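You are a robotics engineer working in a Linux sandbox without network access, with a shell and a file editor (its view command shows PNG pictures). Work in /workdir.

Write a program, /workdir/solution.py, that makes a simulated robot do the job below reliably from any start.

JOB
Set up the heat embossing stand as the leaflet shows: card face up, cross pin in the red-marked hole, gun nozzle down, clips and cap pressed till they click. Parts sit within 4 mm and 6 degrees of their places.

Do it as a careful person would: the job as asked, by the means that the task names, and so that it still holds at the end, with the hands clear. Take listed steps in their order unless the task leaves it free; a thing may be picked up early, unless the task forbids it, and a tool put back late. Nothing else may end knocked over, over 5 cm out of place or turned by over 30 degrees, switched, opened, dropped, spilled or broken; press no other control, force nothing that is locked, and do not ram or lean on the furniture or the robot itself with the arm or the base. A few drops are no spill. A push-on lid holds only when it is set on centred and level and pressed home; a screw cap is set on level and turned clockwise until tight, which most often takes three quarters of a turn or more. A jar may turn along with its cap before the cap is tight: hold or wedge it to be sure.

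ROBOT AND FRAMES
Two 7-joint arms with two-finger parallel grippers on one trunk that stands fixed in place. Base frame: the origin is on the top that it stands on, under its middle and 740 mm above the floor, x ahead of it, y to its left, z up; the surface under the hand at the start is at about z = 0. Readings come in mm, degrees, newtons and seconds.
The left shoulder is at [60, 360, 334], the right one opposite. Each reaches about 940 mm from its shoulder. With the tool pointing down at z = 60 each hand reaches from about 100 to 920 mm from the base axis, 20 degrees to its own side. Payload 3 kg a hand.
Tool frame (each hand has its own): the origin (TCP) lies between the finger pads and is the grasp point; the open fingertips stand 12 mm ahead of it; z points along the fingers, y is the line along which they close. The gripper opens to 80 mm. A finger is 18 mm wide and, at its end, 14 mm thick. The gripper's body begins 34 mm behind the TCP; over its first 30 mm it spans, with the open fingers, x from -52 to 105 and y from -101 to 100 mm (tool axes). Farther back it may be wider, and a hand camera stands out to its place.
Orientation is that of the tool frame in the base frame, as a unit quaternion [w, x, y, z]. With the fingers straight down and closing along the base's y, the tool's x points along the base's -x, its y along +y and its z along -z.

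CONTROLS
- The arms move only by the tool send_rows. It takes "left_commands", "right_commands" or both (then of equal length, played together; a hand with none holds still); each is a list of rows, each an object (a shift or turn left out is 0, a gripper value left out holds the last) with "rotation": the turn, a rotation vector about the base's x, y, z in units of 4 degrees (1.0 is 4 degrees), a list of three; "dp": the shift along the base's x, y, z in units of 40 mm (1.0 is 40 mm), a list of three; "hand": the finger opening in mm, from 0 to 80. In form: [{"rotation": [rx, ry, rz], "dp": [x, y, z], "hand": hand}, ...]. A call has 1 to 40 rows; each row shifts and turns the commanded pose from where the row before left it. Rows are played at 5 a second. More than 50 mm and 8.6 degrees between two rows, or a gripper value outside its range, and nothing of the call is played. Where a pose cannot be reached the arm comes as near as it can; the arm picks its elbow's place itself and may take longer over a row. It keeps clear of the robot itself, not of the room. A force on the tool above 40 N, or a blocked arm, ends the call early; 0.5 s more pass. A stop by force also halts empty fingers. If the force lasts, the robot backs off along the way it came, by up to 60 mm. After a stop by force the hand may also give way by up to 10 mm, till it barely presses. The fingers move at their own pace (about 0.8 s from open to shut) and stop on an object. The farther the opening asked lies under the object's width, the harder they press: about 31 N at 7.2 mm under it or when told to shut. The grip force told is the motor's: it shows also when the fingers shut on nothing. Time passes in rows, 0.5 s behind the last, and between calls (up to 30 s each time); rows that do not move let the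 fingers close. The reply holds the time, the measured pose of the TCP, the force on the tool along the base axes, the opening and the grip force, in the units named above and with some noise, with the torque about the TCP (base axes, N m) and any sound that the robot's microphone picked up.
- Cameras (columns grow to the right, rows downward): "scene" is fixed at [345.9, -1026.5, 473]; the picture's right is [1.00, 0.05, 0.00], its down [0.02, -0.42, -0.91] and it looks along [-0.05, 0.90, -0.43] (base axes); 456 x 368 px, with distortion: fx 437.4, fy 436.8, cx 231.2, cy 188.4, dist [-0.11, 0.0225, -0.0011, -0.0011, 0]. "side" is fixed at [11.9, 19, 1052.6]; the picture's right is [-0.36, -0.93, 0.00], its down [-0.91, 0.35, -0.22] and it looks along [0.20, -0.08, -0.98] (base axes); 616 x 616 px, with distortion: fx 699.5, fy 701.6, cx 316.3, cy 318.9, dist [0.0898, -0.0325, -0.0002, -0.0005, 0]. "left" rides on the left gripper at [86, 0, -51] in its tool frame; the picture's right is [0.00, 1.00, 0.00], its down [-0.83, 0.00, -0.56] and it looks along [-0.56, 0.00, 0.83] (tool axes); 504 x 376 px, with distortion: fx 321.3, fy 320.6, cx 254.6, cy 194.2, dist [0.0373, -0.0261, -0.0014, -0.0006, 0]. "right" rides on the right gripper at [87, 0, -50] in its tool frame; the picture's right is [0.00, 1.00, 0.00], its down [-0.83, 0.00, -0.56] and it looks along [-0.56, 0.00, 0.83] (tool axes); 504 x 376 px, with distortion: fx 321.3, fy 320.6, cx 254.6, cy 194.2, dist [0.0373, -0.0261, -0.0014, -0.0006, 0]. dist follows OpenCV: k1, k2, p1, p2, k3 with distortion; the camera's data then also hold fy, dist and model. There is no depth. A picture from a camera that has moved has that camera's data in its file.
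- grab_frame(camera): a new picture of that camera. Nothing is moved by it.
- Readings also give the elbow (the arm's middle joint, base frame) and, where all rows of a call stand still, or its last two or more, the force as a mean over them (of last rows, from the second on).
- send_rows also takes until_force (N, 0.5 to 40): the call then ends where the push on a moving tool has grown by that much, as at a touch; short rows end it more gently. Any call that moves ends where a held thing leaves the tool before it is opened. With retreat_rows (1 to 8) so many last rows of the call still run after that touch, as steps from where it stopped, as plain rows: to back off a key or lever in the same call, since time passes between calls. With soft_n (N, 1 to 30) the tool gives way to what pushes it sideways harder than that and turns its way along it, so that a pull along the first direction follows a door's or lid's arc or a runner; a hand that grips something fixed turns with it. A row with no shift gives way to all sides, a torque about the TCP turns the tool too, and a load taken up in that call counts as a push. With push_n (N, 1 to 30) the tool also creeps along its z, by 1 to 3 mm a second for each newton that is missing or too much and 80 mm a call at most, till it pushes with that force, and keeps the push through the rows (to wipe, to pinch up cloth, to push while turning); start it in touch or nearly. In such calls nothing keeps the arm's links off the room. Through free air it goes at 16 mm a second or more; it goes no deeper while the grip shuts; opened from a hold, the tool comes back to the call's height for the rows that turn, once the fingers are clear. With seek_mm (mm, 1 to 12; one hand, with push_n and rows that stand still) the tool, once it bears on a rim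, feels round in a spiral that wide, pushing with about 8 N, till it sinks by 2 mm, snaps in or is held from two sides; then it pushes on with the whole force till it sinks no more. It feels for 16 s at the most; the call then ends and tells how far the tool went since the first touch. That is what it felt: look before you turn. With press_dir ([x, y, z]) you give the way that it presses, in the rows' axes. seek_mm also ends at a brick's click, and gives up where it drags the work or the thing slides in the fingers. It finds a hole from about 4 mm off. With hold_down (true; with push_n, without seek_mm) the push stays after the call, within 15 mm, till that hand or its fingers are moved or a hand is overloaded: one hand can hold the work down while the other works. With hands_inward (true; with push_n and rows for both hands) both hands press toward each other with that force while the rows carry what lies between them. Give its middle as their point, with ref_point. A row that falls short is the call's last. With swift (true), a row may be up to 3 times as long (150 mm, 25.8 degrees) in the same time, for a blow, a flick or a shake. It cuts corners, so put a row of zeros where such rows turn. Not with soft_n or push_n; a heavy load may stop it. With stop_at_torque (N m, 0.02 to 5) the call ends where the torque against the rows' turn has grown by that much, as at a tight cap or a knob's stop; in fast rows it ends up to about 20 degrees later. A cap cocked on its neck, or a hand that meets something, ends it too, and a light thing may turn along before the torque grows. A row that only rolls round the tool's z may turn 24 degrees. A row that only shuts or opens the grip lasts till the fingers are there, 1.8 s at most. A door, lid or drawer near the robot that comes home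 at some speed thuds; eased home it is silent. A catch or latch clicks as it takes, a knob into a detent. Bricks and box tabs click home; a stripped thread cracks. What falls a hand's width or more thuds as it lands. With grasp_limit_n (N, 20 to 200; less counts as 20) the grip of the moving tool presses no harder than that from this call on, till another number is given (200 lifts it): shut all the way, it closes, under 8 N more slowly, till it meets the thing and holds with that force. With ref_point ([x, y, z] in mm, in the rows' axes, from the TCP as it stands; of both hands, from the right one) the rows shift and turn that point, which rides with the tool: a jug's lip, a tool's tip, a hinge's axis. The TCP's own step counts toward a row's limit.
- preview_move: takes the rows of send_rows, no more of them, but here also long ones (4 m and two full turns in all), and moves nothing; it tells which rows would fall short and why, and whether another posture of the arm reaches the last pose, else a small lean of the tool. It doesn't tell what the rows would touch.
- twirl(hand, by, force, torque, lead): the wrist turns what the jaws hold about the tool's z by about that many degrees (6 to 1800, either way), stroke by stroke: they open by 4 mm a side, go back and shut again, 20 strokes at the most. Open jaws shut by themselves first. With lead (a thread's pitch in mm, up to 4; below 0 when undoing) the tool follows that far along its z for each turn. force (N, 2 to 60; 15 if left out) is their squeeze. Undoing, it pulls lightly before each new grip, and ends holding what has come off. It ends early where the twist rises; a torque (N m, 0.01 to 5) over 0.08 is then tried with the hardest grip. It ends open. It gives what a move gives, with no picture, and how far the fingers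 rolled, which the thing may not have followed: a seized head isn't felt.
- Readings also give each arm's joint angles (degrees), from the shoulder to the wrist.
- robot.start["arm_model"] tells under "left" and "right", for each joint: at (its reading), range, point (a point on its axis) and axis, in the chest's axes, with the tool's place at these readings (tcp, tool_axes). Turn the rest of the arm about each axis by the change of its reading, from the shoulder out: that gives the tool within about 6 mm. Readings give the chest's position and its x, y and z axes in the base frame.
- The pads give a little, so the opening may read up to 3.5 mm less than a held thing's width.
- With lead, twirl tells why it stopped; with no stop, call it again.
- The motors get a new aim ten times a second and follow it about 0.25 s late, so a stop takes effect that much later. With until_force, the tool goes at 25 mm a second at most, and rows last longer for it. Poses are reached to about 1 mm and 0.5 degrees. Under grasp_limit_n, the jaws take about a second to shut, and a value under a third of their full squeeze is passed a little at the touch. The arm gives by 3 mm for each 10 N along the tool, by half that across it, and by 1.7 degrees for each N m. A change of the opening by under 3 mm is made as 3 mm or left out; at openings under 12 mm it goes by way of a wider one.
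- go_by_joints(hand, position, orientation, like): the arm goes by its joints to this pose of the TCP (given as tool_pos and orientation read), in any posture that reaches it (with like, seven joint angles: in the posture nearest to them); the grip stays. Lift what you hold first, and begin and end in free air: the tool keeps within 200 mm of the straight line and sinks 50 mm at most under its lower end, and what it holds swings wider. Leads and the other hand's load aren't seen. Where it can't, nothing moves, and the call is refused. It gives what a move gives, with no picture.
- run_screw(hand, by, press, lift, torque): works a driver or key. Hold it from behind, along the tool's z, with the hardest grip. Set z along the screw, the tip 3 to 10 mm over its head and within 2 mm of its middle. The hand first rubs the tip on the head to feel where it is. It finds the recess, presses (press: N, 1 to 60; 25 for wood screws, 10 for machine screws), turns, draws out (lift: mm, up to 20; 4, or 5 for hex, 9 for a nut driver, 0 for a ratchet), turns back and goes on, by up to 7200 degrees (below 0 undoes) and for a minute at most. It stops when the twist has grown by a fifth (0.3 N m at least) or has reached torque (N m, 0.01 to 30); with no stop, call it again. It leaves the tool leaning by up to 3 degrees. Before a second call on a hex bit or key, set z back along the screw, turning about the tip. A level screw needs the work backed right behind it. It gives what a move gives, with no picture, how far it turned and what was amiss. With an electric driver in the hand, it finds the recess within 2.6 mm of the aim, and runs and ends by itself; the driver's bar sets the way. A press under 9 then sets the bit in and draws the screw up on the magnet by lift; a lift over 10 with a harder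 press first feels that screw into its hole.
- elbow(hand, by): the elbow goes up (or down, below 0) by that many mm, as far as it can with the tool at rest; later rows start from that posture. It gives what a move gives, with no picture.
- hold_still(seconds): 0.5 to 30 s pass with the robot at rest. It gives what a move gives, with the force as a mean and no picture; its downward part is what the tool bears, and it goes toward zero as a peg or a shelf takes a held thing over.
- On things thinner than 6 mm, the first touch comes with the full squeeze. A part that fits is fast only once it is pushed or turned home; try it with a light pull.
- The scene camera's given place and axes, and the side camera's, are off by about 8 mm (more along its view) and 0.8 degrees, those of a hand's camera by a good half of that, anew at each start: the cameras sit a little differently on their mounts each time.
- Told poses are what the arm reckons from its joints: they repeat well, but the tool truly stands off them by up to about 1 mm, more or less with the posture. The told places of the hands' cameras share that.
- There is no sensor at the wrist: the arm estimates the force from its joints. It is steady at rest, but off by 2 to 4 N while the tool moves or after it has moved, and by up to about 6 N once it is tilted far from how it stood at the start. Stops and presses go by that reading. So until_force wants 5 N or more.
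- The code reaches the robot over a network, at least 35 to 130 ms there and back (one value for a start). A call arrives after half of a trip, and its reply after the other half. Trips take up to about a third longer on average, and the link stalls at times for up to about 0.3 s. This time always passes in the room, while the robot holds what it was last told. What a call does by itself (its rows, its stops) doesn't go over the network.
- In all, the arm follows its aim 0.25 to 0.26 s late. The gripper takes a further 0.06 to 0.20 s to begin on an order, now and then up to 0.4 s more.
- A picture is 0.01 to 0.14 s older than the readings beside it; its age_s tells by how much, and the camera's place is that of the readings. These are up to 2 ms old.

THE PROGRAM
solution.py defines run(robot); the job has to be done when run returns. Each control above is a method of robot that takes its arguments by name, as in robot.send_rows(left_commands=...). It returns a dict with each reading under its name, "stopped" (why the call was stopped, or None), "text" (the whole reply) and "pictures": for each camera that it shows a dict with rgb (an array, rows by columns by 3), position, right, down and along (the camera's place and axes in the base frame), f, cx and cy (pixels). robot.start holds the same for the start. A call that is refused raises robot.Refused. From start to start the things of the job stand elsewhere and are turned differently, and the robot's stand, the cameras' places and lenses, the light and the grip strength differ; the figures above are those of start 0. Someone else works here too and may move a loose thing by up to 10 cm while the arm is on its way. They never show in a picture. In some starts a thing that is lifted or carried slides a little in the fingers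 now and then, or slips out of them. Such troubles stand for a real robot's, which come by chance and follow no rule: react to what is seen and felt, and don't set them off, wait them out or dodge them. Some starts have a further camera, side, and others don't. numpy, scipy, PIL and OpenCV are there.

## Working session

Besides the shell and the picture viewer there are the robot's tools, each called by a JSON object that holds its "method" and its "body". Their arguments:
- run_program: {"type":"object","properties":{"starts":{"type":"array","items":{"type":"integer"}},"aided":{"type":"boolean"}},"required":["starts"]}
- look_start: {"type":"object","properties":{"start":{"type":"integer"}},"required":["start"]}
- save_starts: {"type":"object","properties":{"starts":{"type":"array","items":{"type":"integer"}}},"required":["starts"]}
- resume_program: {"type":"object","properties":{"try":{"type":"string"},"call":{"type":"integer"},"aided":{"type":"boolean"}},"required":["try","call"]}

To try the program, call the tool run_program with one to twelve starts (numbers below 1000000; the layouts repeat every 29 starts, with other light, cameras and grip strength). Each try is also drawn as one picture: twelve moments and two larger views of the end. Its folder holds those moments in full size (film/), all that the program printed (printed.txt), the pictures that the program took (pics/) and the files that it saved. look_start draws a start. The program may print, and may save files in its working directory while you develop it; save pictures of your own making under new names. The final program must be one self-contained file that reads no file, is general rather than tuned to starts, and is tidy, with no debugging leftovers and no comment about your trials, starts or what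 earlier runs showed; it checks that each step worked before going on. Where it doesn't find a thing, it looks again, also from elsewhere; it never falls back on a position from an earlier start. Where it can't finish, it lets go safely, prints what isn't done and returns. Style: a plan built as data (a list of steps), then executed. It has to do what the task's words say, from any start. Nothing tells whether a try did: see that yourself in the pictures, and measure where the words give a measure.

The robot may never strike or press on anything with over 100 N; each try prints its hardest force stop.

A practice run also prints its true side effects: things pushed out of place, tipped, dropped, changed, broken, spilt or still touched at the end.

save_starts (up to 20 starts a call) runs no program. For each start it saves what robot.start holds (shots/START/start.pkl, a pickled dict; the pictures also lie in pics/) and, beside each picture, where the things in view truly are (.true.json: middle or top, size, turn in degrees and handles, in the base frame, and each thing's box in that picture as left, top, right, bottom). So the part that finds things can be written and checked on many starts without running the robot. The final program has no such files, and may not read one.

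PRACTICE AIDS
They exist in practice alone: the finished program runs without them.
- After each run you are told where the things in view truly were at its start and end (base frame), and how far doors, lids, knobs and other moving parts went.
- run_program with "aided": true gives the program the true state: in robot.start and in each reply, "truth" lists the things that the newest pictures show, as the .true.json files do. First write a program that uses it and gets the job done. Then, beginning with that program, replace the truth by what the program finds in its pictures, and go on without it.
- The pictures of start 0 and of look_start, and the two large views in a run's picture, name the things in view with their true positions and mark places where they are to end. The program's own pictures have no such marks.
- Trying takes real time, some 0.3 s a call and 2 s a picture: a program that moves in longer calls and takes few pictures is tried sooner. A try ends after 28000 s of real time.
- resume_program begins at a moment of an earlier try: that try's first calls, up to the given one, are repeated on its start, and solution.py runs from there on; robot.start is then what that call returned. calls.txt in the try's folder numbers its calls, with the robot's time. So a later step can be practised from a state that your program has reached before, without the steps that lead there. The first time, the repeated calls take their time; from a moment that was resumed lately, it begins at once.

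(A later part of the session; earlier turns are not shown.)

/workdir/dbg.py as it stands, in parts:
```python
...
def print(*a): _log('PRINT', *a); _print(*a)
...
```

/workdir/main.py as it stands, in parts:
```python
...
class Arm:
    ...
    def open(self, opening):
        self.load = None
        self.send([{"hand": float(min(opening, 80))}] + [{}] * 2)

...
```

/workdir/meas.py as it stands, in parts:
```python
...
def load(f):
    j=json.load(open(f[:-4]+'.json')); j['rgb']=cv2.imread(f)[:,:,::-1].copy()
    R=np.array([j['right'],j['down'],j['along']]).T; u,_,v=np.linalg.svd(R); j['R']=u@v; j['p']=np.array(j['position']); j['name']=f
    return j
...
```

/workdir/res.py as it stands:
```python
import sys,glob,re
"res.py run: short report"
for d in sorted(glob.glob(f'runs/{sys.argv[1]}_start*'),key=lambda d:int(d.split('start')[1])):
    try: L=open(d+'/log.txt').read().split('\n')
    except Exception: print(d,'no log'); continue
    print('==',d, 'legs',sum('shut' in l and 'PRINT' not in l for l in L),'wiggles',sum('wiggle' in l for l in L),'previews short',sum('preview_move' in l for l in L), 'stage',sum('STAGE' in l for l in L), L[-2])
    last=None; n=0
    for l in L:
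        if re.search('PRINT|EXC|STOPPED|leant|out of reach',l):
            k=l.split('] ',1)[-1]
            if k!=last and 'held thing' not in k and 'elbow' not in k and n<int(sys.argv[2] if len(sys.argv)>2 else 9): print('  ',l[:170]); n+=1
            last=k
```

{"method": "run_program", "body": {"starts": [5,6,7,8,9,10,11,13,14,15,16,17], "aided": true}}

```text
start 5: the program ran to its end; ended at 644 s after 522 calls; force stops 0; side effects: none; picture: runs/041_start5/film.png
truly, at the start (base frame, mm): gold powder pot middle [132.0, -139.0, 17.0], turned 108.0 degrees; copper powder pot middle [145.0, 4.0, 19.0], turned -100.0 degrees; silver powder pot middle [211.0, 30.0, 28.0], turned 63.0 degrees; white tile middle [494.0, 300.0, 13.0], turned 67.0 degrees; powdered card middle [330.0, 255.0, 20.0], turned -90.0 degrees; square column middle [440.0, 135.0, 88.0], turned -90.0 degrees; cross pin middle [356.0, -238.0, 18.0], turned 152.0 degrees; holder arm middle [321.0, 145.0, 25.0], turned -90.0 degrees; cordless heat gun middle [446.0, -310.0, 32.0], turned -180.0 degrees; red clip middle [164.0, 255.0, 16.0], turned -25.0 degrees; red clip middle [239.0, 346.0, 16.0], turned -139.0 degrees; column cap middle [89.0, 135.0, 8.0], turned 145.0 degrees; heat stand leaflet middle [621.0, -129.0, 133.0], turned -92.0 degrees; stand base middle [380.0, -50.0, 31.0], turned -90.0 degrees; napkin middle [380.0, 511.0, 27.0], its own corners [[279.0, 617.0, 45.0], [317.0, 480.0, 0.0], [472.0, 416.0, 8.0], [531.0, 497.0, 15.0]], 23% lying open; purple project board middle [335.0, -50.0, 16.0], turned -90.0 degrees
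truly, at the end (base frame, mm): gold powder pot middle [330.0, -136.0, 42.0], turned -23.0 degrees; copper powder pot middle [380.0, -136.0, 42.0], turned -100.0 degrees; silver powder pot middle [431.0, -136.0, 42.0], turned 4.0 degrees; white tile middle [352.0, -15.0, 27.0], turned 90.0 degrees; powdered card middle [352.0, -15.0, 33.0], turned -90.0 degrees; square column middle [426.0, -15.0, 102.0], turned -90.0 degrees; cross pin middle [426.0, -19.0, 110.0], turned -180.0 degrees; holder arm middle [382.0, -15.0, 126.0], turned -90.0 degrees; cordless heat gun middle [347.0, -14.0, 175.0], turned 49.0 degrees; red clip middle [352.0, 38.0, 44.0], turned -151.0 degrees; red clip middle [352.0, -68.0, 44.0], turned -104.0 degrees; column cap middle [424.0, -14.0, 181.0], turned 115.0 degrees
The stand is set up.

start 6: the program ran to its end; ended at 764 s after 606 calls; force stops 0; side effects: none; picture: runs/041_start6/film.png
truly, at the start (base frame, mm): gold powder pot middle [183.0, -25.0, 17.0], turned -88.0 degrees; copper powder pot middle [305.0, -9.0, 28.0], turned 4.0 degrees; silver powder pot middle [237.0, -109.0, 28.0], turned -34.0 degrees; white tile middle [545.0, 177.0, 13.0], turned 83.0 degrees; powdered card middle [380.0, 205.0, 20.0], turned -90.0 degrees; square column middle [490.0, 85.0, 88.0], turned -90.0 degrees; cross pin middle [405.0, -288.0, 18.0], turned 152.0 degrees; holder arm middle [372.0, 95.0, 25.0], turned -90.0 degrees; cordless heat gun middle [496.0, -360.0, 32.0], turned -180.0 degrees; red clip middle [175.0, 185.0, 9.0], turned 174.0 degrees; red clip middle [167.0, 269.0, 9.0], turned -29.0 degrees; column cap middle [136.0, 56.0, 8.0], turned 49.0 degrees; heat stand leaflet middle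 [676.0, -143.0, 133.0], turned -92.0 degrees; stand base middle [430.0, -100.0, 31.0], turned -90.0 degrees; purple project board middle [385.0, -100.0, 16.0], turned -90.0 degrees; napkin middle [431.0, 461.0, 27.0], its own corners [[329.0, 567.0, 45.0], [367.0, 430.0, 0.0], [522.0, 365.0, 8.0], [581.0, 446.0, 15.0]], 23% lying open
truly, at the end (base frame, mm): gold powder pot middle [380.0, -185.0, 42.0], turned -127.0 degrees; copper powder pot middle [431.0, -186.0, 42.0], turned -15.0 degrees; silver powder pot middle [480.0, -187.0, 42.0], turned 80.0 degrees; white tile middle [402.0, -65.0, 27.0], turned 90.0 degrees; powdered card middle [403.0, -65.0, 33.0], turned -91.0 degrees; square column middle [478.0, -65.0, 102.0], turned -91.0 degrees; cross pin middle [478.0, -70.0, 110.0], turned 2.0 degrees; holder arm middle [372.0, 95.0, 25.0], turned -90.0 degrees; cordless heat gun middle [496.0, -360.0, 32.0], turned -180.0 degrees; red clip middle [402.0, -12.0, 44.0], turned 144.0 degrees; red clip middle [402.0, -118.0, 44.0], turned -29.0 degrees; column cap middle [136.0, 56.0, 8.0], turned 49.0 degrees
Trying again, as the tile has left the fingers.
Trying again, as the silver pot has left the fingers.
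Stopping, as the pin could not be brought to its place.
Not done: push the pin through the red-marked hole; lower the holder down the column onto the pin; press the cap on the column; hang the gun nozzle down in the holder's ring

start 7: the program ran to its end; ended at 894 s after 568 calls; force stops 0; side effects: none; picture: runs/041_start7/film.png
truly, at the start (base frame, mm): gold powder pot middle [280.0, -94.0, 28.0], turned -147.0 degrees; copper powder pot middle [197.0, -83.0, 19.0], turned -136.0 degrees; silver powder pot middle [245.0, -240.0, 28.0], turned 90.0 degrees; white tile middle [504.0, 207.0, 13.0], turned -20.0 degrees; powdered card middle [380.0, 155.0, 20.0], turned -90.0 degrees; square column middle [490.0, 35.0, 88.0], turned -90.0 degrees; cross pin middle [405.0, -338.0, 18.0], turned 152.0 degrees; holder arm middle [372.0, 45.0, 25.0], turned -90.0 degrees; cordless heat gun middle [496.0, -410.0, 32.0], turned -180.0 degrees; red clip middle [163.0, 141.0, 9.0], turned -28.0 degrees; red clip middle [237.0, 217.0, 18.0], turned 135.0 degrees; column cap middle [209.0, 31.0, 13.0], turned 145.0 degrees; stand base middle [430.0, -150.0, 31.0], turned -90.0 degrees; heat stand leaflet middle [674.0, -102.0, 133.0], turned -87.0 degrees; purple project board middle [385.0, -150.0, 16.0], turned -90.0 degrees; napkin middle [431.0, 411.0, 27.0], its own corners [[329.0, 517.0, 45.0], [367.0, 380.0, 0.0], [522.0, 315.0, 8.0], [581.0, 396.0, 15.0]], 23% lying open
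truly, at the end (base frame, mm): gold powder pot middle [381.0, -236.0, 42.0], turned -146.0 degrees; copper powder pot middle [430.0, -237.0, 42.0], turned -145.0 degrees; silver powder pot middle [480.0, -236.0, 42.0], turned 171.0 degrees; white tile middle [402.0, -114.0, 27.0], turned -91.0 degrees; powdered card middle [402.0, -115.0, 33.0], turned -89.0 degrees; square column middle [476.0, -115.0, 102.0], turned -90.0 degrees; cross pin middle [476.0, -119.0, 110.0], turned -2.0 degrees; holder arm middle [432.0, -115.0, 126.0], turned -90.0 degrees; cordless heat gun middle [397.0, -115.0, 175.0], turned -92.0 degrees; red clip middle [402.0, -62.0, 44.0], turned -60.0 degrees; red clip middle [402.0, -168.0, 44.0], turned 124.0 degrees; column cap middle [474.0, -115.0, 181.0], turned 38.0 degrees
The column has left its place.
Trying again, as no arm reaches the column and its place.
The column has left its place.
Trying again, as no arm reaches the column and its place.
The stand is set up.

start 8: the program ran to its end; ended at 966 s after 658 calls; force stops 0; side effects: none; picture: runs/041_start8/film.png
truly, at the start (base frame, mm): gold powder pot middle [174.0, -155.0, 17.0], turned -102.0 degrees; copper powder pot middle [179.0, -57.0, 17.0], turned 78.0 degrees; silver powder pot middle [274.0, -38.0, 28.0], turned 26.0 degrees; white tile middle [542.0, 230.0, 13.0], turned -55.0 degrees; powdered card middle [380.0, 205.0, 20.0], turned -90.0 degrees; square column middle [490.0, 85.0, 88.0], turned -90.0 degrees; cross pin middle [405.0, -288.0, 18.0], turned 152.0 degrees; holder arm middle [372.0, 95.0, 25.0], turned -90.0 degrees; cordless heat gun middle [496.0, -360.0, 32.0], turned -180.0 degrees; red clip middle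 [231.0, 207.0, 18.0], turned -170.0 degrees; red clip middle [268.0, 287.0, 18.0], turned 120.0 degrees; column cap middle [168.0, 75.0, 8.0], turned 125.0 degrees; heat stand leaflet middle [668.0, -86.0, 133.0], turned -89.0 degrees; stand base middle [430.0, -100.0, 31.0], turned -90.0 degrees; napkin middle [431.0, 461.0, 27.0], its own corners [[329.0, 567.0, 45.0], [367.0, 430.0, 0.0], [522.0, 365.0, 8.0], [581.0, 446.0, 15.0]], 23% lying open; purple project board middle [385.0, -100.0, 16.0], turned -90.0 degrees
truly, at the end (base frame, mm): gold powder pot middle [382.0, -186.0, 42.0], turned 9.0 degrees; copper powder pot middle [431.0, -186.0, 42.0], turned -21.0 degrees; silver powder pot middle [482.0, -186.0, 42.0], turned 16.0 degrees; white tile middle [404.0, -65.0, 27.0], turned -90.0 degrees; powdered card middle [403.0, -65.0, 33.0], turned -90.0 degrees; square column middle [477.0, -65.0, 102.0], turned -90.0 degrees; cross pin middle [478.0, -72.0, 110.0], turned 0.0 degrees; holder arm middle [433.0, -65.0, 126.0], turned -90.0 degrees; cordless heat gun middle [398.0, -65.0, 175.0], turned -94.0 degrees; red clip middle [404.0, -12.0, 44.0], turned 157.0 degrees; red clip middle [403.0, -118.0, 44.0], turned 150.0 degrees; column cap middle [475.0, -65.0, 181.0], turned 126.0 degrees
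Trying again, as the tile has left the fingers.
Trying again, as the gun is held up 6 mm short of its place.
The stand is set up.

start 9: the program ran to its end; ended at 586 s after 445 calls; force stops 0; side effects: none; picture: runs/041_start9/film.png
truly, at the start (base frame, mm): gold powder pot middle [306.0, -118.0, 28.0], turned -153.0 degrees; copper powder pot middle [228.0, -202.0, 28.0], turned 12.0 degrees; silver powder pot middle [201.0, -264.0, 23.0], turned 148.0 degrees; white tile middle [537.0, 160.0, 13.0], turned 28.0 degrees; powdered card middle [380.0, 105.0, 20.0], turned -90.0 degrees; square column middle [490.0, -15.0, 88.0], turned -90.0 degrees; cross pin middle [406.0, -388.0, 18.0], turned 152.0 degrees; holder arm middle [395.0, -19.0, 25.0], turned 66.0 degrees; cordless heat gun middle [496.0, -460.0, 32.0], turned -180.0 degrees; red clip middle [227.0, 121.0, 18.0], turned -69.0 degrees; red clip middle [299.0, 196.0, 16.0], turned -140.0 degrees; column cap middle [242.0, -81.0, 17.0], turned -69.0 degrees; heat stand leaflet middle [676.0, -253.0, 133.0], turned -89.0 degrees; stand base middle [430.0, -200.0, 31.0], turned -90.0 degrees; purple project board middle [385.0, -200.0, 16.0], turned -90.0 degrees; napkin middle [431.0, 361.0, 27.0], its own corners [[329.0, 467.0, 45.0], [367.0, 330.0, 0.0], [522.0, 266.0, 8.0], [581.0, 347.0, 15.0]], 23% lying open
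truly, at the end (base frame, mm): gold powder pot middle [380.0, -286.0, 42.0], turned -92.0 degrees; copper powder pot middle [430.0, -286.0, 42.0], turned 102.0 degrees; silver powder pot middle [481.0, -286.0, 42.0], turned -97.0 degrees; white tile middle [403.0, -165.0, 27.0], turned 90.0 degrees; powdered card middle [402.0, -165.0, 33.0], turned -90.0 degrees; square column middle [476.0, -165.0, 102.0], turned -90.0 degrees; cross pin middle [476.0, -173.0, 110.0], turned -1.0 degrees; holder arm middle [432.0, -165.0, 126.0], turned -90.0 degrees; cordless heat gun middle [397.0, -165.0, 175.0], turned -92.0 degrees; red clip middle [402.0, -112.0, 44.0], turned -121.0 degrees; red clip middle [402.0, -218.0, 44.0], turned -68.0 degrees; column cap middle [474.0, -165.0, 181.0], turned -60.0 degrees; heat stand leaflet middle [676.0, -253.0, 133.0], turned -89.0 degrees
The stand is set up.

start 10: the program ran to its end; ended at 606 s after 460 calls; force stops 0; side effects: none; picture: runs/041_start10/film.png
truly, at the start (base frame, mm): gold powder pot middle [242.0, -170.0, 28.0], turned -24.0 degrees; copper powder pot middle [177.0, -101.0, 17.0], turned 104.0 degrees; silver powder pot middle [297.0, -147.0, 28.0], turned 94.0 degrees; white tile middle [474.0, 159.0, 13.0], turned 95.0 degrees; powdered card middle [380.0, 205.0, 20.0], turned -90.0 degrees; square column middle [490.0, 85.0, 88.0], turned -90.0 degrees; cross pin middle [405.0, -288.0, 18.0], turned 152.0 degrees; holder arm middle [372.0, 95.0, 25.0], turned -90.0 degrees; cordless heat gun middle [496.0, -360.0, 32.0], turned -180.0 degrees; red clip middle [242.0, 254.0, 18.0], turned -178.0 degrees; red clip middle [309.0, 244.0, 18.0], turned -90.0 degrees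; column cap middle [319.0, -24.0, 17.0], turned -126.0 degrees; stand base middle [430.0, -100.0, 31.0], turned -90.0 degrees; heat stand leaflet middle [672.0, -71.0, 133.0], turned -92.0 degrees; purple project board middle [385.0, -100.0, 16.0], turned -90.0 degrees; napkin middle [431.0, 461.0, 27.0], its own corners [[329.0, 567.0, 45.0], [367.0, 430.0, 0.0], [522.0, 365.0, 8.0], [581.0, 446.0, 15.0]], 23% lying open
truly, at the end (base frame, mm): gold powder pot middle [381.0, -186.0, 42.0], turned -3.0 degrees; copper powder pot middle [430.0, -186.0, 42.0], turned 141.0 degrees; silver powder pot middle [481.0, -186.0, 42.0], turned 74.0 degrees; white tile middle [403.0, -65.0, 27.0], turned 90.0 degrees; powdered card middle [402.0, -64.0, 33.0], turned -90.0 degrees; square column middle [476.0, -65.0, 102.0], turned -90.0 degrees; cross pin middle [476.0, -70.0, 110.0], turned 180.0 degrees; holder arm middle [432.0, -65.0, 126.0], turned -90.0 degrees; cordless heat gun middle [397.0, -66.0, 175.0], turned -71.0 degrees; red clip middle [402.0, -118.0, 44.0], turned 142.0 degrees; red clip middle [402.0, -12.0, 44.0], turned -110.0 degrees; column cap middle [474.0, -66.0, 181.0], turned -67.0 degrees
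The stand is set up.

start 11: the program ran to its end; ended at 652 s after 508 calls; force stops 0; side effects: none; picture: runs/041_start11/film.png
truly, at the start (base frame, mm): gold powder pot middle [202.0, 3.0, 19.0], turned 70.0 degrees; copper powder pot middle [221.0, -166.0, 28.0], turned 21.0 degrees; silver powder pot middle [276.0, -148.0, 28.0], turned 88.0 degrees; white tile middle [458.0, 304.0, 11.0], turned -126.0 degrees; powdered card middle [380.0, 205.0, 20.0], turned -90.0 degrees; square column middle [490.0, 85.0, 88.0], turned -90.0 degrees; cross pin middle [405.0, -288.0, 18.0], turned 152.0 degrees; holder arm middle [372.0, 95.0, 25.0], turned -90.0 degrees; cordless heat gun middle [496.0, -360.0, 32.0], turned -180.0 degrees; red clip middle [257.0, 249.0, 18.0], turned -141.0 degrees; red clip middle [269.0, 120.0, 18.0], turned -105.0 degrees; column cap middle [256.0, 46.0, 17.0], turned -80.0 degrees; heat stand leaflet middle [675.0, -66.0, 133.0], turned -89.0 degrees; napkin middle [431.0, 461.0, 27.0], its own corners [[329.0, 567.0, 45.0], [367.0, 430.0, 0.0], [522.0, 365.0, 8.0], [581.0, 446.0, 15.0]], 23% lying open; stand base middle [430.0, -100.0, 31.0], turned -90.0 degrees; purple project board middle [385.0, -100.0, 16.0], turned -90.0 degrees
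truly, at the end (base frame, mm): gold powder pot middle [380.0, -187.0, 42.0], turned 20.0 degrees; copper powder pot middle [430.0, -185.0, 42.0], turned 8.0 degrees; silver powder pot middle [480.0, -186.0, 42.0], turned 118.0 degrees; white tile middle [402.0, -65.0, 27.0], turned 90.0 degrees; powdered card middle [402.0, -65.0, 33.0], turned -90.0 degrees; square column middle [476.0, -65.0, 102.0], turned -90.0 degrees; cross pin middle [476.0, -71.0, 110.0], turned 180.0 degrees; holder arm middle [432.0, -64.0, 126.0], turned -90.0 degrees; cordless heat gun middle [397.0, -64.0, 175.0], turned -72.0 degrees; red clip middle [402.0, -118.0, 44.0], turned -180.0 degrees; red clip middle [402.0, -12.0, 44.0], turned -121.0 degrees; column cap middle [474.0, -65.0, 181.0], turned -109.0 degrees
Trying again, as the copper pot has left the fingers.
The stand is set up.

start 13: the program ran to its end; ended at 577 s after 444 calls; force stops 0; side effects: none; picture: runs/041_start13/film.png
truly, at the start (base frame, mm): gold powder pot middle [290.0, 46.0, 28.0], turned 135.0 degrees; copper powder pot middle [197.0, 73.0, 19.0], turned -137.0 degrees; silver powder pot middle [201.0, 8.0, 19.0], turned -84.0 degrees; white tile middle [476.0, 271.0, 13.0], turned 88.0 degrees; powdered card middle [380.0, 305.0, 20.0], turned -90.0 degrees; square column middle [490.0, 185.0, 88.0], turned -90.0 degrees; cross pin middle [405.0, -188.0, 18.0], turned 152.0 degrees; holder arm middle [388.0, 159.0, 25.0], turned -87.0 degrees; cordless heat gun middle [496.0, -260.0, 32.0], turned -180.0 degrees; red clip middle [272.0, 342.0, 18.0], turned 83.0 degrees; red clip middle [275.0, 397.0, 16.0], turned 11.0 degrees; column cap middle [125.0, 116.0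, 8.0], turned 4.0 degrees; heat stand leaflet middle [664.0, 41.0, 133.0], turned -90.0 degrees; napkin middle [431.0, 561.0, 27.0], its own corners [[329.0, 667.0, 45.0], [367.0, 530.0, 0.0], [522.0, 465.0, 8.0], [581.0, 546.0, 15.0]], 23% lying open; stand base middle [430.0, 0.0, 31.0], turned -90.0 degrees; patterned paper pad middle [665.0, 640.0, 5.0], turned -83.0 degrees
truly, at the end (base frame, mm): gold powder pot middle [380.0, -85.0, 42.0], turned 74.0 degrees; copper powder pot middle [431.0, -85.0, 42.0], turned 165.0 degrees; silver powder pot middle [480.0, -85.0, 42.0], turned -124.0 degrees; white tile middle [403.0, 36.0, 27.0], turned 90.0 degrees; powdered card middle [402.0, 35.0, 33.0], turned -90.0 degrees; square column middle [476.0, 35.0, 102.0], turned -90.0 degrees; cross pin middle [476.0, 30.0, 110.0], turned 180.0 degrees; holder arm middle [432.0, 36.0, 126.0], turned -90.0 degrees; cordless heat gun middle [397.0, 36.0, 175.0], turned -40.0 degrees; red clip middle [402.0, -18.0, 44.0], turned 103.0 degrees; red clip middle [402.0, 88.0, 44.0], turned 26.0 degrees; column cap middle [474.0, 35.0, 181.0], turned -16.0 degrees
Trying again, as the right arm was stopped on its way.
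The stand is set up.

start 14: the program ran to its end; ended at 584 s after 432 calls; force stops 0; side effects: none; picture: runs/041_start14/film.png
truly, at the start (base frame, mm): gold powder pot middle [199.0, -58.0, 19.0], turned 164.0 degrees; copper powder pot middle [297.0, -55.0, 28.0], turned -56.0 degrees; silver powder pot middle [230.0, -137.0, 28.0], turned -144.0 degrees; white tile middle [552.0, 151.0, 13.0], turned -139.0 degrees; powdered card middle [380.0, 155.0, 20.0], turned -90.0 degrees; square column middle [490.0, 35.0, 88.0], turned -90.0 degrees; cross pin middle [405.0, -338.0, 18.0], turned 152.0 degrees; holder arm middle [372.0, 45.0, 25.0], turned -90.0 degrees; cordless heat gun middle [496.0, -410.0, 32.0], turned -180.0 degrees; red clip middle [271.0, 206.0, 18.0], turned 14.0 degrees; red clip middle [213.0, 92.0, 16.0], turned 115.0 degrees; column cap middle [236.0, 0.0, 17.0], turned 41.0 degrees; heat stand leaflet middle [671.0, -180.0, 133.0], turned -92.0 degrees; stand base middle [430.0, -150.0, 31.0], turned -90.0 degrees; purple project board middle [385.0, -150.0, 16.0], turned -90.0 degrees; napkin middle [431.0, 411.0, 27.0], its own corners [[329.0, 517.0, 45.0], [367.0, 380.0, 0.0], [522.0, 315.0, 8.0], [581.0, 396.0, 15.0]], 23% lying open
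truly, at the end (base frame, mm): gold powder pot middle [381.0, -236.0, 42.0], turned 135.0 degrees; copper powder pot middle [431.0, -237.0, 42.0], turned -76.0 degrees; silver powder pot middle [480.0, -237.0, 42.0], turned -54.0 degrees; white tile middle [403.0, -115.0, 27.0], turned -90.0 degrees; powdered card middle [402.0, -115.0, 33.0], turned -90.0 degrees; square column middle [476.0, -115.0, 102.0], turned -90.0 degrees; cross pin middle [476.0, -121.0, 110.0], turned -1.0 degrees; holder arm middle [432.0, -116.0, 126.0], turned -90.0 degrees; cordless heat gun middle [397.0, -115.0, 175.0], turned -102.0 degrees; red clip middle [402.0, -168.0, 44.0], turned -35.0 degrees; red clip middle [402.0, -62.0, 44.0], turned 57.0 degrees; column cap middle [474.0, -115.0, 181.0], turned 21.0 degrees; heat stand leaflet middle [671.0, -180.0, 133.0], turned -92.0 degrees
The stand is set up.

start 15: the program ran to its end; ended at 609 s after 494 calls; force stops 0; side effects: none; picture: runs/041_start15/film.png
truly, at the start (base frame, mm): gold powder pot middle [140.0, 6.0, 19.0], turned -85.0 degrees; copper powder pot middle [309.0, -203.0, 28.0], turned -73.0 degrees; silver powder pot middle [245.0, -18.0, 28.0], turned 140.0 degrees; white tile middle [380.0, 296.0, 12.0], turned 96.0 degrees; powdered card middle [380.0, 205.0, 20.0], turned -90.0 degrees; square column middle [490.0, 85.0, 88.0], turned -90.0 degrees; cross pin middle [406.0, -288.0, 18.0], turned 152.0 degrees; holder arm middle [372.0, 95.0, 25.0], turned -90.0 degrees; cordless heat gun middle [496.0, -360.0, 32.0], turned -180.0 degrees; red clip middle [170.0, 197.0, 9.0], turned -132.0 degrees; red clip middle [303.0, 259.0, 18.0], turned 52.0 degrees; column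 cap middle [227.0, 43.0, 17.0], turned -88.0 degrees; heat stand leaflet middle [670.0, -125.0, 133.0], turned -92.0 degrees; stand base middle [430.0, -100.0, 31.0], turned -90.0 degrees; purple project board middle [385.0, -100.0, 16.0], turned -90.0 degrees; napkin middle [431.0, 461.0, 27.0], its own corners [[329.0, 567.0, 45.0], [367.0, 430.0, 0.0], [522.0, 366.0, 8.0], [581.0, 447.0, 15.0]], 23% lying open
truly, at the end (base frame, mm): gold powder pot middle [380.0, -185.0, 42.0], turned -75.0 degrees; copper powder pot middle [430.0, -185.0, 42.0], turned -93.0 degrees; silver powder pot middle [480.0, -185.0, 42.0], turned 111.0 degrees; white tile middle [403.0, -64.0, 27.0], turned 90.0 degrees; powdered card middle [403.0, -65.0, 33.0], turned -90.0 degrees; square column middle [476.0, -65.0, 102.0], turned -90.0 degrees; cross pin middle [476.0, -70.0, 110.0], turned 0.0 degrees; holder arm middle [432.0, -65.0, 126.0], turned -90.0 degrees; cordless heat gun middle [397.0, -65.0, 175.0], turned -72.0 degrees; red clip middle [402.0, -12.0, 44.0], turned -161.0 degrees; red clip middle [402.0, -118.0, 44.0], turned 22.0 degrees; column cap middle [474.0, -65.0, 181.0], turned -109.0 degrees
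The stand is set up.

start 16: the program ran to its end; ended at 816 s after 598 calls; force stops 0; side effects: none; picture: runs/041_start16/film.png
truly, at the start (base frame, mm): gold powder pot middle [182.0, -146.0, 17.0], turned 85.0 degrees; copper powder pot middle [199.0, -206.0, 19.0], turned 113.0 degrees; silver powder pot middle [291.0, -97.0, 28.0], turned 134.0 degrees; white tile middle [558.0, 230.0, 12.0], turned -164.0 degrees; powdered card middle [380.0, 205.0, 20.0], turned -90.0 degrees; square column middle [490.0, 85.0, 88.0], turned -90.0 degrees; cross pin middle [405.0, -288.0, 18.0], turned 152.0 degrees; holder arm middle [372.0, 95.0, 25.0], turned -90.0 degrees; cordless heat gun middle [496.0, -360.0, 32.0], turned -180.0 degrees; red clip middle [163.0, 171.0, 9.0], turned 125.0 degrees; red clip middle [227.0, 275.0, 18.0], turned -75.0 degrees; column cap middle [322.0, 6.0, 17.0], turned 92.0 degrees; heat stand leaflet middle [670.0, -100.0, 133.0], turned -90.0 degrees; stand base middle [430.0, -100.0, 31.0], turned -90.0 degrees; napkin middle [431.0, 461.0, 27.0], its own corners [[329.0, 567.0, 45.0], [367.0, 430.0, 0.0], [522.0, 365.0, 8.0], [581.0, 446.0, 15.0]], 23% lying open; purple project board middle [385.0, -100.0, 16.0], turned -90.0 degrees
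truly, at the end (base frame, mm): gold powder pot middle [380.0, -186.0, 42.0], turned -163.0 degrees; copper powder pot middle [431.0, -186.0, 42.0], turned 113.0 degrees; silver powder pot middle [479.0, -186.0, 42.0], turned 114.0 degrees; white tile middle [402.0, -65.0, 27.0], turned 90.0 degrees; powdered card middle [404.0, -65.0, 33.0], turned -90.0 degrees; square column middle [476.0, -65.0, 102.0], turned -90.0 degrees; cross pin middle [476.0, -69.0, 110.0], turned -180.0 degrees; holder arm middle [432.0, -65.0, 126.0], turned -90.0 degrees; cordless heat gun middle [397.0, -64.0, 175.0], turned -72.0 degrees; red clip middle [402.0, -12.0, 44.0], turned 135.0 degrees; red clip middle [402.0, -118.0, 44.0], turned -54.0 degrees; column cap middle [474.0, -65.0, 181.0], turned 91.0 degrees
Trying again, as the card has left the fingers.
Trying again, as the gold pot is not where it was.
Trying again, as the cap is not where it was.
The stand is set up.

start 17: the program ran to its end; ended at 717 s after 536 calls; force stops 1, the hardest at 46 N; side effects: none; picture: runs/041_start17/film.png
truly, at the start (base frame, mm): gold powder pot middle [301.0, -46.0, 28.0], turned 154.0 degrees; copper powder pot middle [305.0, 11.0, 28.0], turned 85.0 degrees; silver powder pot middle [180.0, 56.0, 17.0], turned 88.0 degrees; white tile middle [485.0, 355.0, 11.0], turned 117.0 degrees; powdered card middle [380.0, 255.0, 20.0], turned -90.0 degrees; square column middle [490.0, 135.0, 88.0], turned -90.0 degrees; cross pin middle [405.0, -238.0, 18.0], turned 152.0 degrees; holder arm middle [372.0, 145.0, 25.0], turned -90.0 degrees; cordless heat gun middle [496.0, -310.0, 32.0], turned -180.0 degrees; red clip middle [268.0, 229.0, 18.0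], turned 81.0 degrees; red clip middle [222.0, 331.0, 18.0], turned -103.0 degrees; column cap middle [299.0, 63.0, 17.0], turned -13.0 degrees; heat stand leaflet middle [670.0, -50.0, 133.0], turned -90.0 degrees; napkin middle [431.0, 511.0, 27.0], its own corners [[329.0, 617.0, 45.0], [367.0, 480.0, 0.0], [522.0, 415.0, 8.0], [581.0, 496.0, 15.0]], 23% lying open; stand base middle [430.0, -50.0, 31.0], turned -90.0 degrees; purple project board middle [385.0, -50.0, 16.0], turned -90.0 degrees
truly, at the end (base frame, mm): gold powder pot middle [380.0, -137.0, 42.0], turned 155.0 degrees; copper powder pot middle [429.0, -136.0, 42.0], turned 46.0 degrees; silver powder pot middle [479.0, -136.0, 42.0], turned 96.0 degrees; white tile middle [402.0, -16.0, 27.0], turned 90.0 degrees; powdered card middle [403.0, -15.0, 33.0], turned -90.0 degrees; square column middle [476.0, -15.0, 102.0], turned -90.0 degrees; cross pin middle [476.0, -22.0, 110.0], turned -180.0 degrees; holder arm middle [432.0, -15.0, 126.0], turned -90.0 degrees; cordless heat gun middle [397.0, -15.0, 175.0], turned -52.0 degrees; red clip middle [402.0, -68.0, 44.0], turned 51.0 degrees; red clip middle [402.0, 38.0, 44.0], turned -114.0 degrees; column cap middle [474.0, -15.0, 181.0], turned -29.0 degrees
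Trying again, as the silver pot has left the fingers.
The stand is set up.
```

```bash
cd /workdir && python3 res.py 041 | cut -c1-170; grep -h WIDE runs/041*/log.txt | sort -k6 | cut -c1-150 | head; echo; grep -v "elbow\|settle\|wiggle\|feel" runs/041_start6/log.txt | awk '/leg pin/{f=1} f' | cut -c1-200 | head -40
```

```text
== runs/041_start5 legs 14 wiggles 3 previews short 59 stage 4 [522 644] cpu 99 MB 235 elbow [372. 378. -381.]
   [520 634] PRINT The stand is set up.
== runs/041_start6 legs 19 wiggles 3 previews short 0 stage 4 [606 764] cpu 110 MB 235 elbow [389. 376. -401.]
   [71 103] PRINT Trying again, as the tile has left the fingers.
   [300 387] PRINT Trying again, as the silver pot has left the fingers.
   [604 760] PRINT Stopping, as the pin could not be brought to its place.
   [604 760] PRINT Not done: push the pin through the red-marked hole; lower the holder down the column onto the pin; press the cap on the column; hang the gun nozzle dow
== runs/041_start7 legs 14 wiggles 1 previews short 0 stage 94 [568 894] cpu 287 MB 239 elbow [392. 383. -361.]
   [454 607] PRINT The column has left its place.
   [480 620] PRINT Trying again, as no arm reaches the column and its place.
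   [514 749] PRINT The column has left its place.
   [540 770] PRINT Trying again, as no arm reaches the column and its place.
   [566 886] PRINT The stand is set up.
== runs/041_start8 legs 16 wiggles 22 previews short 0 stage 4 [658 966] cpu 126 MB 242 elbow [428. 388. -388.]
   [71 100] PRINT Trying again, as the tile has left the fingers.
   [606 882] PRINT Trying again, as the gun is held up 6 mm short of its place.
   [656 956] PRINT The stand is set up.
== runs/041_start9 legs 13 wiggles 1 previews short 0 stage 2 [445 586] cpu 95 MB 235 elbow [413. 377. -409.]
   [443 580] PRINT The stand is set up.
== runs/041_start10 legs 14 wiggles 2 previews short 0 stage 4 [460 606] cpu 100 MB 240 elbow [401. 375. -413.]
   [458 596] PRINT The stand is set up.
== runs/041_start11 legs 16 wiggles 1 previews short 0 stage 4 [508 652] cpu 109 MB 244 elbow [409. 393. -416.]
   [209 261] PRINT Trying again, as the copper pot has left the fingers.
   [506 643] PRINT The stand is set up.
== runs/041_start13 legs 14 wiggles 2 previews short 0 stage 2 [444 577] cpu 94 MB 235 elbow [374. 424. -364.]
   [99 141] PRINT Trying again, as the right arm was stopped on its way.
   [442 566] PRINT The stand is set up.
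== runs/041_start14 legs 13 wiggles 2 previews short 0 stage 2 [432 584] cpu 100 MB 243 elbow [386. 402. -358.]
   [430 574] PRINT The stand is set up.
== runs/041_start15 legs 13 wiggles 2 previews short 0 stage 2 [494 609] cpu 105 MB 238 elbow [383. 439. -398.]
   [492 600] PRINT The stand is set up.
== runs/041_start16 legs 16 wiggles 3 previews short 6 stage 4 [598 816] cpu 125 MB 257 elbow [378. 378. -420.]
   [96 140] PRINT Trying again, as the card has left the fingers.
   [187 262] PRINT Trying again, as the gold pot is not where it was.
   [480 638] PRINT Trying again, as the cap is not where it was.
   [596 805] PRINT The stand is set up.
== runs/041_start17 legs 16 wiggles 2 previews short 0 stage 8 [536 717] cpu 111 MB 234 elbow [373. 430. -390.]
   [270 340] PRINT Trying again, as the silver pot has left the fingers.
   [334 440] STOPPED stopped in row 2 (left hand): the force on the tool passed its limit at 46 N (the readings are from after the stop); the commanded pose is now the me
   [534 711] PRINT The stand is set up.

[366 468] leg pin left [404. -308. 27.] tilt 5 cam 90 -> [508. 192. 27.] tilt 10 cam 135 STAGE 1.6s
[374 480] refine pin e[-0.6 -0.2 -0. ] lean 90.0/91 0.52 13
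[374 480] leg pin left [403. -308. 26.] tilt 5 cam 90 -> [507. 191. 26.] tilt 5 cam 135 STAGE 1.7s
[381 490] shut 16.6 [49. 62. 20. 71. -29. 50. -13.] [663. 5. 47. -25.]
[385 496] load pin e[-1.9 -0.2 0.5] lean 93.5/91 0.69
[387 501] short 0.1
[391 505] track base e[-0.8 0.2 -1.3] lean 0.0/0 yaw -0.2/-90 0.31 | column e[-0.9 0. -1. ] lean 0.0/0 yaw 0.0/-91 0.00 |
[391 505] confirm ok pin e[-2.5 0.1 -0.1] lean 91.0/91 0.63
[391 505] leg pin left [509. 186. 26.] tilt 27 cam 135 -> [475. -94. 117.] tilt 30 cam 97 0.4s
[397 509] refine pin e[-2.8 0. -0. ] lean 90.0/91 0.68 2
[397 509] leg pin left [508. 187. 25.] tilt 26 cam 136 -> [475. -93. 116.] tilt 30 cam 97 0.4s
[403 517] shut 16.3 [19. 33. 4. 120. -14. 52. -10.] [493. 9. 52. -14.]
[407 522] load pin e[-1.4 0.5 -0.3] lean 88.9/90 0.81
[407 522] track base e[-1.8 0.1 -0.9] lean 0.0/0 yaw 0.1/-90 0.66 | column e[-2. 0.4 -0.6] lean 0.0/0 yaw -0.1/-91 0.68 |
[409 530] short -0.4
[413 534] track base e[-1.7 -0.1 -0.9] lean 0.0/0 yaw 0.2/-90 0.58 | column e[-1.6 0.3 -0.6] lean 0.0/0 yaw 0.5/-90 0.65 |
[413 534] confirm ok pin e[-1.8 0.5 -0.5] lean 96.0/93 0.77
[423 546] track base e[-0.8 -0.5 -0.9] lean 0.0/0 yaw -0.1/-90 0.51 | column e[-0.3 -0.4 -0.6] lean 0.0/0 yaw 1.1/-90 0.55 |
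[423 546] confirm ok pin e[-0.9 0. -0.7] lean 96.0/93 0.78
[423 546] leg pin left [476. -93. 111.] tilt 38 cam 102 -> [477. -93. 114.] tilt 30 cam 98 0.7s
[431 556] refine pin e[-1.3 0.2 -1.5] lean 97.1/93 0.65 3
[431 556] leg pin left [475. -92. 110.] tilt 39 cam 101 -> [477. -93. 114.] tilt 30 cam 98 0.7s
[438 564] shut 16.8 [36. 42. 25. 95. -51. 77. -1.] [588. 34. 69. -13.]
[439 565] short 0.7
[443 569] track base e[-1.7 -0. -1.1] lean 0.0/0 yaw 0.0/-90 0.47 | column e[-2. 0.2 -0.8] lean 0.0/0 yaw -0.1/-91 0.71 |
[443 569] confirm ok pin e[-2.3 0. -1.6] lean 97.3/93 0.71
[453 581] track base e[-1.2 -0.5 -1. ] lean 0.0/0 yaw 0.0/-90 0.51 | column e[-0.7 -0.4 -0.7] lean 0.0/0 yaw 1.4/-91 0.55 |
[453 581] confirm ok pin e[-1.2 -0.1 -1.5] lean 97.2/93 0.77
[453 581] leg pin left [475. -93. 110.] tilt 39 cam 100 -> [477. -93. 114.] tilt 30 cam 99 0.7s
[462 593] refine pin e[-1.6 -0.1 -1.7] lean 98.0/93 0.68 3
[462 593] leg pin left [474. -93. 109.] tilt 39 cam 99 -> [477. -93. 114.] tilt 30 cam 99 0.7s
[468 600] shut 16.7 [39. 41. 22. 96. -50. 76. -3.] [588. 36. 69. -14.]
[469 601] short 0.0
[473 605] track base e[-1.6 -0.2 -1.1] lean 0.0/0 yaw 0.1/-90 0.50 | column e[-2. -0. -0.8] lean 0.0/0 yaw -0.0/-91 0.68 |
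[473 605] confirm ok pin e[-1.6 -0.2 -1.6] lean 97.8/93 0.76
[483 617] track base e[-0.9 -0.3 -0.9] lean 0.0/0 yaw -0.1/-90 0.51 | column e[-0.3 -0.2 -0.7] lean 0.0/0 yaw 1.1/-91 0.53 |
[483 617] confirm ok pin e[-0.9 0.1 -1.5] lean 97.4/93 0.77
[483 617] leg pin left [475. -92. 110.] tilt 39 cam 100 -> [477. -92. 114.] tilt 30 cam 98 0.7s
[492 628] refine pin e[-1.2 0. -1.7] lean 97.6/93 0.64 3
[492 628] leg pin left [475. -92. 110.] tilt 39 cam 99 -> [477. -92. 114.] tilt 30 cam 98 0.7s
```

```bash
cd /workdir && grep -v "elbow\|settle\|wiggle\|feel" runs/041_start7/log.txt | awk '/inspect/{f=1} f' | grep -v "preview" | grep "column\|PRINT" | cut -c1-220 | awk '!/leg column/ || n++<2' | head -24; echo; grep -B8 -A6 "STOPPED" runs/041_start13/log.txt | cut -c1-220 | head -40; echo; grep -B8 -A6 "STOPPED.*force" runs/041_start17/log.txt | cut -c1-220
```

```text
[446 594] track base e[0.8 0.2 -1. ] lean 0.0/0 yaw -0.3/-90 0.57 | holder e[-0.6 -0.1 -0.8] lean 3.3/4 yaw 0.2/-90 0.73 | column e[0.2 0.1 -0.8] lean 2.4/2 yaw -0.2/-90 0.45 |
[446 594] confirm ok column e[-0.6 0.6 -0.8] lean 1.5/2 yaw -0.5/-90 0.57
[454 607] track base e[1.1 0.3 -0.7] lean 0.0/0 yaw -0.5/-90 0.53 | holder e[-0.9 -0.2 -0.5] lean 3.4/4 yaw 0.1/-90 0.71 | column e[0.5 -0. -0.5] lean 2.4/2 yaw -0.7/-90 0.50 |
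[454 607] confirm ok column e[-0.2 -0.1 -0.5] lean 1.6/2 yaw -0.9/-90 0.72
[454 607] PRINT The column has left its place.
[454 607] leg column right [479. -115. 164.] tilt 42 cam 179 -> [484. -115. 164.] tilt 44 cam 179 2.2s
[454 607] leg column right [479. -115. 164.] tilt 42 cam 179 -> [484. -115. 164.] tilt 44 cam 179 2.8s
[480 620] PRINT Trying again, as no arm reaches the column and its place.
[490 715] confirm ok column e[0.1 -0.1 -0.5] lean 1.8/2 yaw -1.8/-90 0.68
[506 735] track base e[0.7 0.4 -0.9] lean 0.0/0 yaw -0.3/-90 0.56 | holder e[-0.6 0.3 -0.6] lean 3.2/4 yaw 0.1/-90 0.69 | column e[0.1 0.2 -0.7] lean 2.4/2 yaw -0.4/-90 0.47 |
[506 735] confirm ok column e[-0.4 0.8 -0.7] lean 1.8/2 yaw -0.7/-90 0.57
[514 749] track base e[0.8 0.5 -0.8] lean 0.0/0 yaw -0.4/-90 0.57 | holder e[-0.8 -0.1 -0.5] lean 3.3/4 yaw 0.2/-90 0.69 | column e[0.4 0.2 -0.6] lean 1.8/2 yaw -1.1/-90 0.56 |
[514 749] confirm ok column e[-0.6 0.1 -0.6] lean 1.0/2 yaw -1.3/-90 0.67
[514 749] PRINT The column has left its place.
[540 770] PRINT Trying again, as no arm reaches the column and its place.
[550 866] confirm ok column e[0.1 0. -0.5] lean 1.6/2 yaw -2.3/-90 0.64
[566 886] track base e[0.7 0.1 -0.8] lean 0.0/0 yaw -0.3/-90 0.56 | holder e[-0.3 -0.1 -0.6] lean 3.5/4 yaw 0.2/-90 0.73 | column e[1. -0.1 -0.5] lean 1.8/2 yaw -0.2/-90 0.53 |
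[566 886] confirm ok column e[0.6 0.2 -0.5] lean 2.6/2 yaw -0.9/-90 0.54
[566 886] PRINT The stand is set up.

[75 113] short 0.4
[79 117] track base e[-0.9 0.6 -0.2] lean 0.0/0 yaw 0.1/-90 0.63 |
[79 117] confirm ok tile e[-1.6 -0.2 -0.2] lean 0.3/0 yaw -179.9/90 0.92
[79 117] leg card right [379. 306. 31.] tilt 0 cam -90 -> [401. 36. 44.] tilt 0 cam -90 0.1s
[87 127] refine card e[-0. 0.8 -2.6] lean 0.0/0 yaw 0.0/-90 0.86 13
[87 127] leg card right [380. 306. 29.] tilt 0 cam -90 -> [401. 36. 44.] tilt 0 cam -90 0.1s
[93 134] shut 53.2 [52. 59. 17. 74. -19. 49. -16.] [657. 0. 48. -26.]
[95 136] send_rows heard = thud 0.7 0.9
[95 136] STOPPED stopped in row 6 (right hand): the held thing left the tool; the commanded pose is now the measured one
[99 141] PRINT Trying again, as the right arm was stopped on its way.
[106 150] elbow right [221. -170. 545.] -> [203. -163. 552.] [46. 35. 25. 86. -34. 50. -126.] tool moved 0.2
[112 158] track base e[-0.4 0.7 -1.5] lean 0.0/0 yaw 0.1/-90 0.60 |
[112 158] find card e[0.2 0.6 -2.8] lean 0.0/0 yaw 0.0/-90
[112 158] leg card left [379. 304. 31.] tilt 24 cam 90 -> [402. 34. 46.] tilt 24 cam 90 0.1s
[115 166] joints right [30. -13. -27. 111. -6. 81. 4.] -> [0. -11. -0. 111. -0. 80. -0.] 1.7 s [560. -360. 470.]

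[311 407] confirm ok silver pot e[0.2 2.5 0. ] lean 87.1/88 0.82
[311 407] leg silver pot left [262. -231. 27.] tilt 45 cam -45 -> [479. -135. 54.] tilt 42 cam 50 0.4s
[317 416] refine silver pot e[0.4 2.2 -0.2] lean 88.0/88 0.60 2
[317 416] leg silver pot left [262. -231. 26.] tilt 46 cam -45 -> [479. -135. 54.] tilt 42 cam 50 0.4s
[323 423] shut 33.8 [71. 40. 0. 112. -129. 24. -30.] [471. 60. -3. -103.]
[326 431] elbow left [382. 360. 390.] -> [308. 234. 505.] [20. 45. 25. 102. 37. 43. -121.] tool moved 0.9
[328 432] load silver pot e[2. 3.5 8.9] lean 4.5/0 0.66
[328 432] track base e[-1. 1.1 -1.2] lean 0.0/0 yaw -0.0/-90 0.60 |
[334 440] STOPPED stopped in row 2 (left hand): the force on the tool passed its limit at 46 N (the readings are from after the stop); the commanded pose is now the measured one
[336 442] settle [1.3 0.5 2.7] [17. 48. 28. 101. 39. 44. -124.] [569. 52. 54. -120.]
[337 443] feel touch [-1. -0.1 19. ] F [-0.3, 0.2, 1.6] gap 33.8
[338 448] wiggle [478.4 -135.9 61.8] [0.8, 0.6, 4.4]
[339 449] feel touch [-0.4 -0. 19. ] F [-0.3, 0.2, -0.3] gap 33.8
[339 449] short 17.0
[342 451] load silver pot e[1.1 2.8 -0.3] lean 7.1/4 0.74
```

```bash
cd /workdir && grep -v "elbow\|settle" runs/041_start8/log.txt | awk '/leg gun/{f=1} f' | cut -c1-200 | sed 's/track base e\[[^]]*\] lean [^|]*|/track/' | head -36; echo ...; grep -v "elbow\|settle" runs/041_start8/log.txt | awk -F'[][ ]' '$2>=596 && $2<=640' | cut -c1-200 | sed 's/track base e\[[^]]*\] lean [^|]*|/track/' | head -24; cat > tr.py <<'E'
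import sys,pickle
"tr.py run name: true place over time"
last=None
for r in pickle.load(open(f'runs/{sys.argv[1]}/rec.pkl','rb'))['rec']:
    t=[(t['centre'],t['tilt']) for t in r['truth'] if sys.argv[2] in t['name']]
    if t!=last: print(r['n'],r['tag'],r['name'],t)
    last=t
E
python3 tr.py 041_start9 pin | tail -6; python3 tr.py 041_start17 pin | tail -5
```

```text
[457 572] leg gun right [496. -371. 35.] tilt 11 cam -91 -> [395. -62. 184.] tilt 86 cam -128 0.8s
[463 578] refine gun e[-0.2 -0.5 -0. ] lean 90.0/90 0.63 13
[463 578] leg gun right [496. -371. 35.] tilt 11 cam -91 -> [395. -62. 184.] tilt 86 cam -128 0.8s
[470 586] shut 45.8 [8. 22. -8. 141. 18. 29. -106.] [394. 6. 28. -96.]
[474 591] load gun e[0.1 -0.3 6.1] lean 4.8/5 0.51
[474 591] track holder e[-0.4 -0.4 0. ] lean 2.8/3 yaw 0.2/-90 0.00 | column e[0.2 0.1 -0.2] lean 1.8/1 yaw 0.3/-90 0.00 |
[483 606] feel touch [-0.6 0.6 7.7] F [1.2, 4.6, -0.7] gap 45.8
[484 611] wiggle [395.3 -61.4 190. ] [-2.5, 2.8, 4.1]
[485 612] feel touch [-0.7 0.2 7.2] F [-1.8, 3.3, 2.5] gap 45.8
[485 612] short 6.3
[488 615] load gun e[0.1 -0.5 6.1] lean 4.5/5 0.50
[488 615] track holder e[0.6 -0.4 0. ] lean 2.8/3 yaw 0.2/-90 0.00 | column e[1.2 0.1 -0.2] lean 1.8/2 yaw 0.3/-90 0.00 |
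[494 627] feel touch [-0.4 -0.1 8.9] F [-1.8, 4.0, -0.5] gap 45.8
[495 632] wiggle [395.2 -61.8 190.8] [-5.2, 4.7, 2.0]
[496 633] feel touch [-0.9 0.2 7.4] F [-3.7, 4.4, 2.7] gap 45.8
[497 638] wiggle [395.2 -61.7 189.6] [-6.7, 3.9, 7.1]
[498 639] feel touch [-0.7 0.3 7.1] F [-1.4, 4.8, 1.5] gap 45.8
[498 639] short 6.1
[501 642] load gun e[-1.1 -0.2 6.6] lean 5.2/5 0.50
[501 642] track holder e[0.6 -0.4 0. ] lean 2.8/3 yaw 0.2/-90 0.00 | column e[0.2 0.1 -0.2] lean 1.8/2 yaw 0.3/-90 0.00 |
[503 650] feel touch [-1.1 0. 7.6] F [0.2, 3.5, -0.1] gap 45.8
[504 655] wiggle [395.4 -60.6 189.9] [-1.8, 4.1, 3.4]
[505 656] feel touch [-0.6 0.1 7. ] F [-0.6, 4.4, -0.5] gap 45.8
[505 656] short 6.1
[508 659] load gun e[-0.3 -0.1 6. ] lean 4.7/5 0.50
[508 659] track holder e[0.6 -0.4 0. ] lean 2.8/3 yaw 0.2/-90 0.00 | column e[0.2 0.1 -0.2] lean 1.8/2 yaw 0.3/-90 0.00 |
[512 669] feel touch [-1. 1.1 8.9] F [-1.4, 5.5, 0.4] gap 45.8
[513 674] wiggle [395.5 -62.9 190.4] [-2.0, 4.7, 1.5]
[514 675] feel touch [-0.4 0.8 7.1] F [-0.2, 3.8, 1.3] gap 45.8
[515 680] wiggle [395.2 -62.5 189.6] [-3.2, 4.0, 5.4]
[516 681] feel touch [-0.2 0.3 7.1] F [-0.8, 5.1, 0.7] gap 45.8
[516 681] short 6.1
[519 684] load gun e[-0.8 0.4 5.7] lean 4.5/5 0.52
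[519 684] track holder e[-0.4 0.6 0. ] lean 2.8/3 yaw 0.2/-89 0.00 | column e[0.2 0.1 -0.2] lean 1.8/1 yaw 0.3/-89 0.00 |
[521 692] feel touch [-0.9 0.3 8.8] F [-0.6, 2.4, -2.2] gap 45.8
[522 697] wiggle [396.5 -61.3 190.7] [-4.2, 4.1, 3.3]
...
[596 866] wiggle [395.2 -60. 189.1] [1.1, 3.7, 7.1]
[597 867] feel touch [-1.1 0. 6.5] F [1.3, 3.2, 3.5] gap 45.8
[597 867] short 5.6
[602 874] load gun e[-0.3 -0.4 -0.9] lean 90.1/90 0.68
[604 879] feel touch [0.3 0. 1.5] F [-2.5, 1.9, -0.8] gap 45.8
[604 879] short -0.5
[606 882] PRINT Trying again, as the gun is held up 6 mm short of its place.
[614 891] track holder e[-0.2 -0.2 0.1] lean 2.8/3 yaw 0.2/-90 0.00 | column e[-0.6 0.4 -0.2] lean 1.8/2 yaw 0.4/-90 0.00 |
[614 891] confirm ok gun e[0.4 0.1 -0.8] lean 90.1/90 0.81
[614 891] leg gun right [496. -371. 34.] tilt 10 cam 90 -> [396. -62. 185.] tilt 80 cam 65 0.9s
[620 895] refine gun e[0.3 0.3 -0.1] lean 90.0/90 0.81 3
[620 895] leg gun right [496. -371. 35.] tilt 10 cam 90 -> [396. -62. 185.] tilt 80 cam 65 0.9s
[626 903] shut 45.8 [8. 21. -6. 144. 42. 19. 51.] [361. 14. 15. 76.]
[631 916] load gun e[0.6 0.7 -1.2] lean 5.1/5 0.65
[631 916] track holder e[-0.2 -0.2 0. ] lean 2.8/3 yaw 0.2/-90 0.00 | column e[-0.6 0.4 -0.2] lean 1.8/2 yaw 0.4/-90 0.00 |
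[635 927] short -1.0
[640 933] track holder e[-0.6 -0. 0. ] lean 2.8/4 yaw -0.1/-90 0.14 | column e[0.1 0.3 -0.2] lean 1.8/2 yaw 0.1/-90 0.51 |
[640 933] confirm ok gun e[0. -0.9 -0.2] lean 3.8/4 0.73
[640 933] inspect
301 load pin [([495.0, 105.0, 34.0], 91)]
309 track base [([500.0, 103.0, 18.0], 91)]
328 load pin [([478.0, -230.0, 110.0], 91)]
335 track base [([479.0, -173.0, 110.0], 93)]
358 track base [([476.0, -172.0, 110.0], 90)]
391 track base [([476.0, -173.0, 110.0], 90)]
400 load pin [([493.0, 254.0, 33.0], 92)]
406 track base [([496.0, 257.0, 18.0], 91)]
423 load pin [([477.0, -84.0, 110.0], 92)]
430 track base [([478.0, -23.0, 110.0], 93)]
455 track base [([476.0, -22.0, 110.0], 90)]
```

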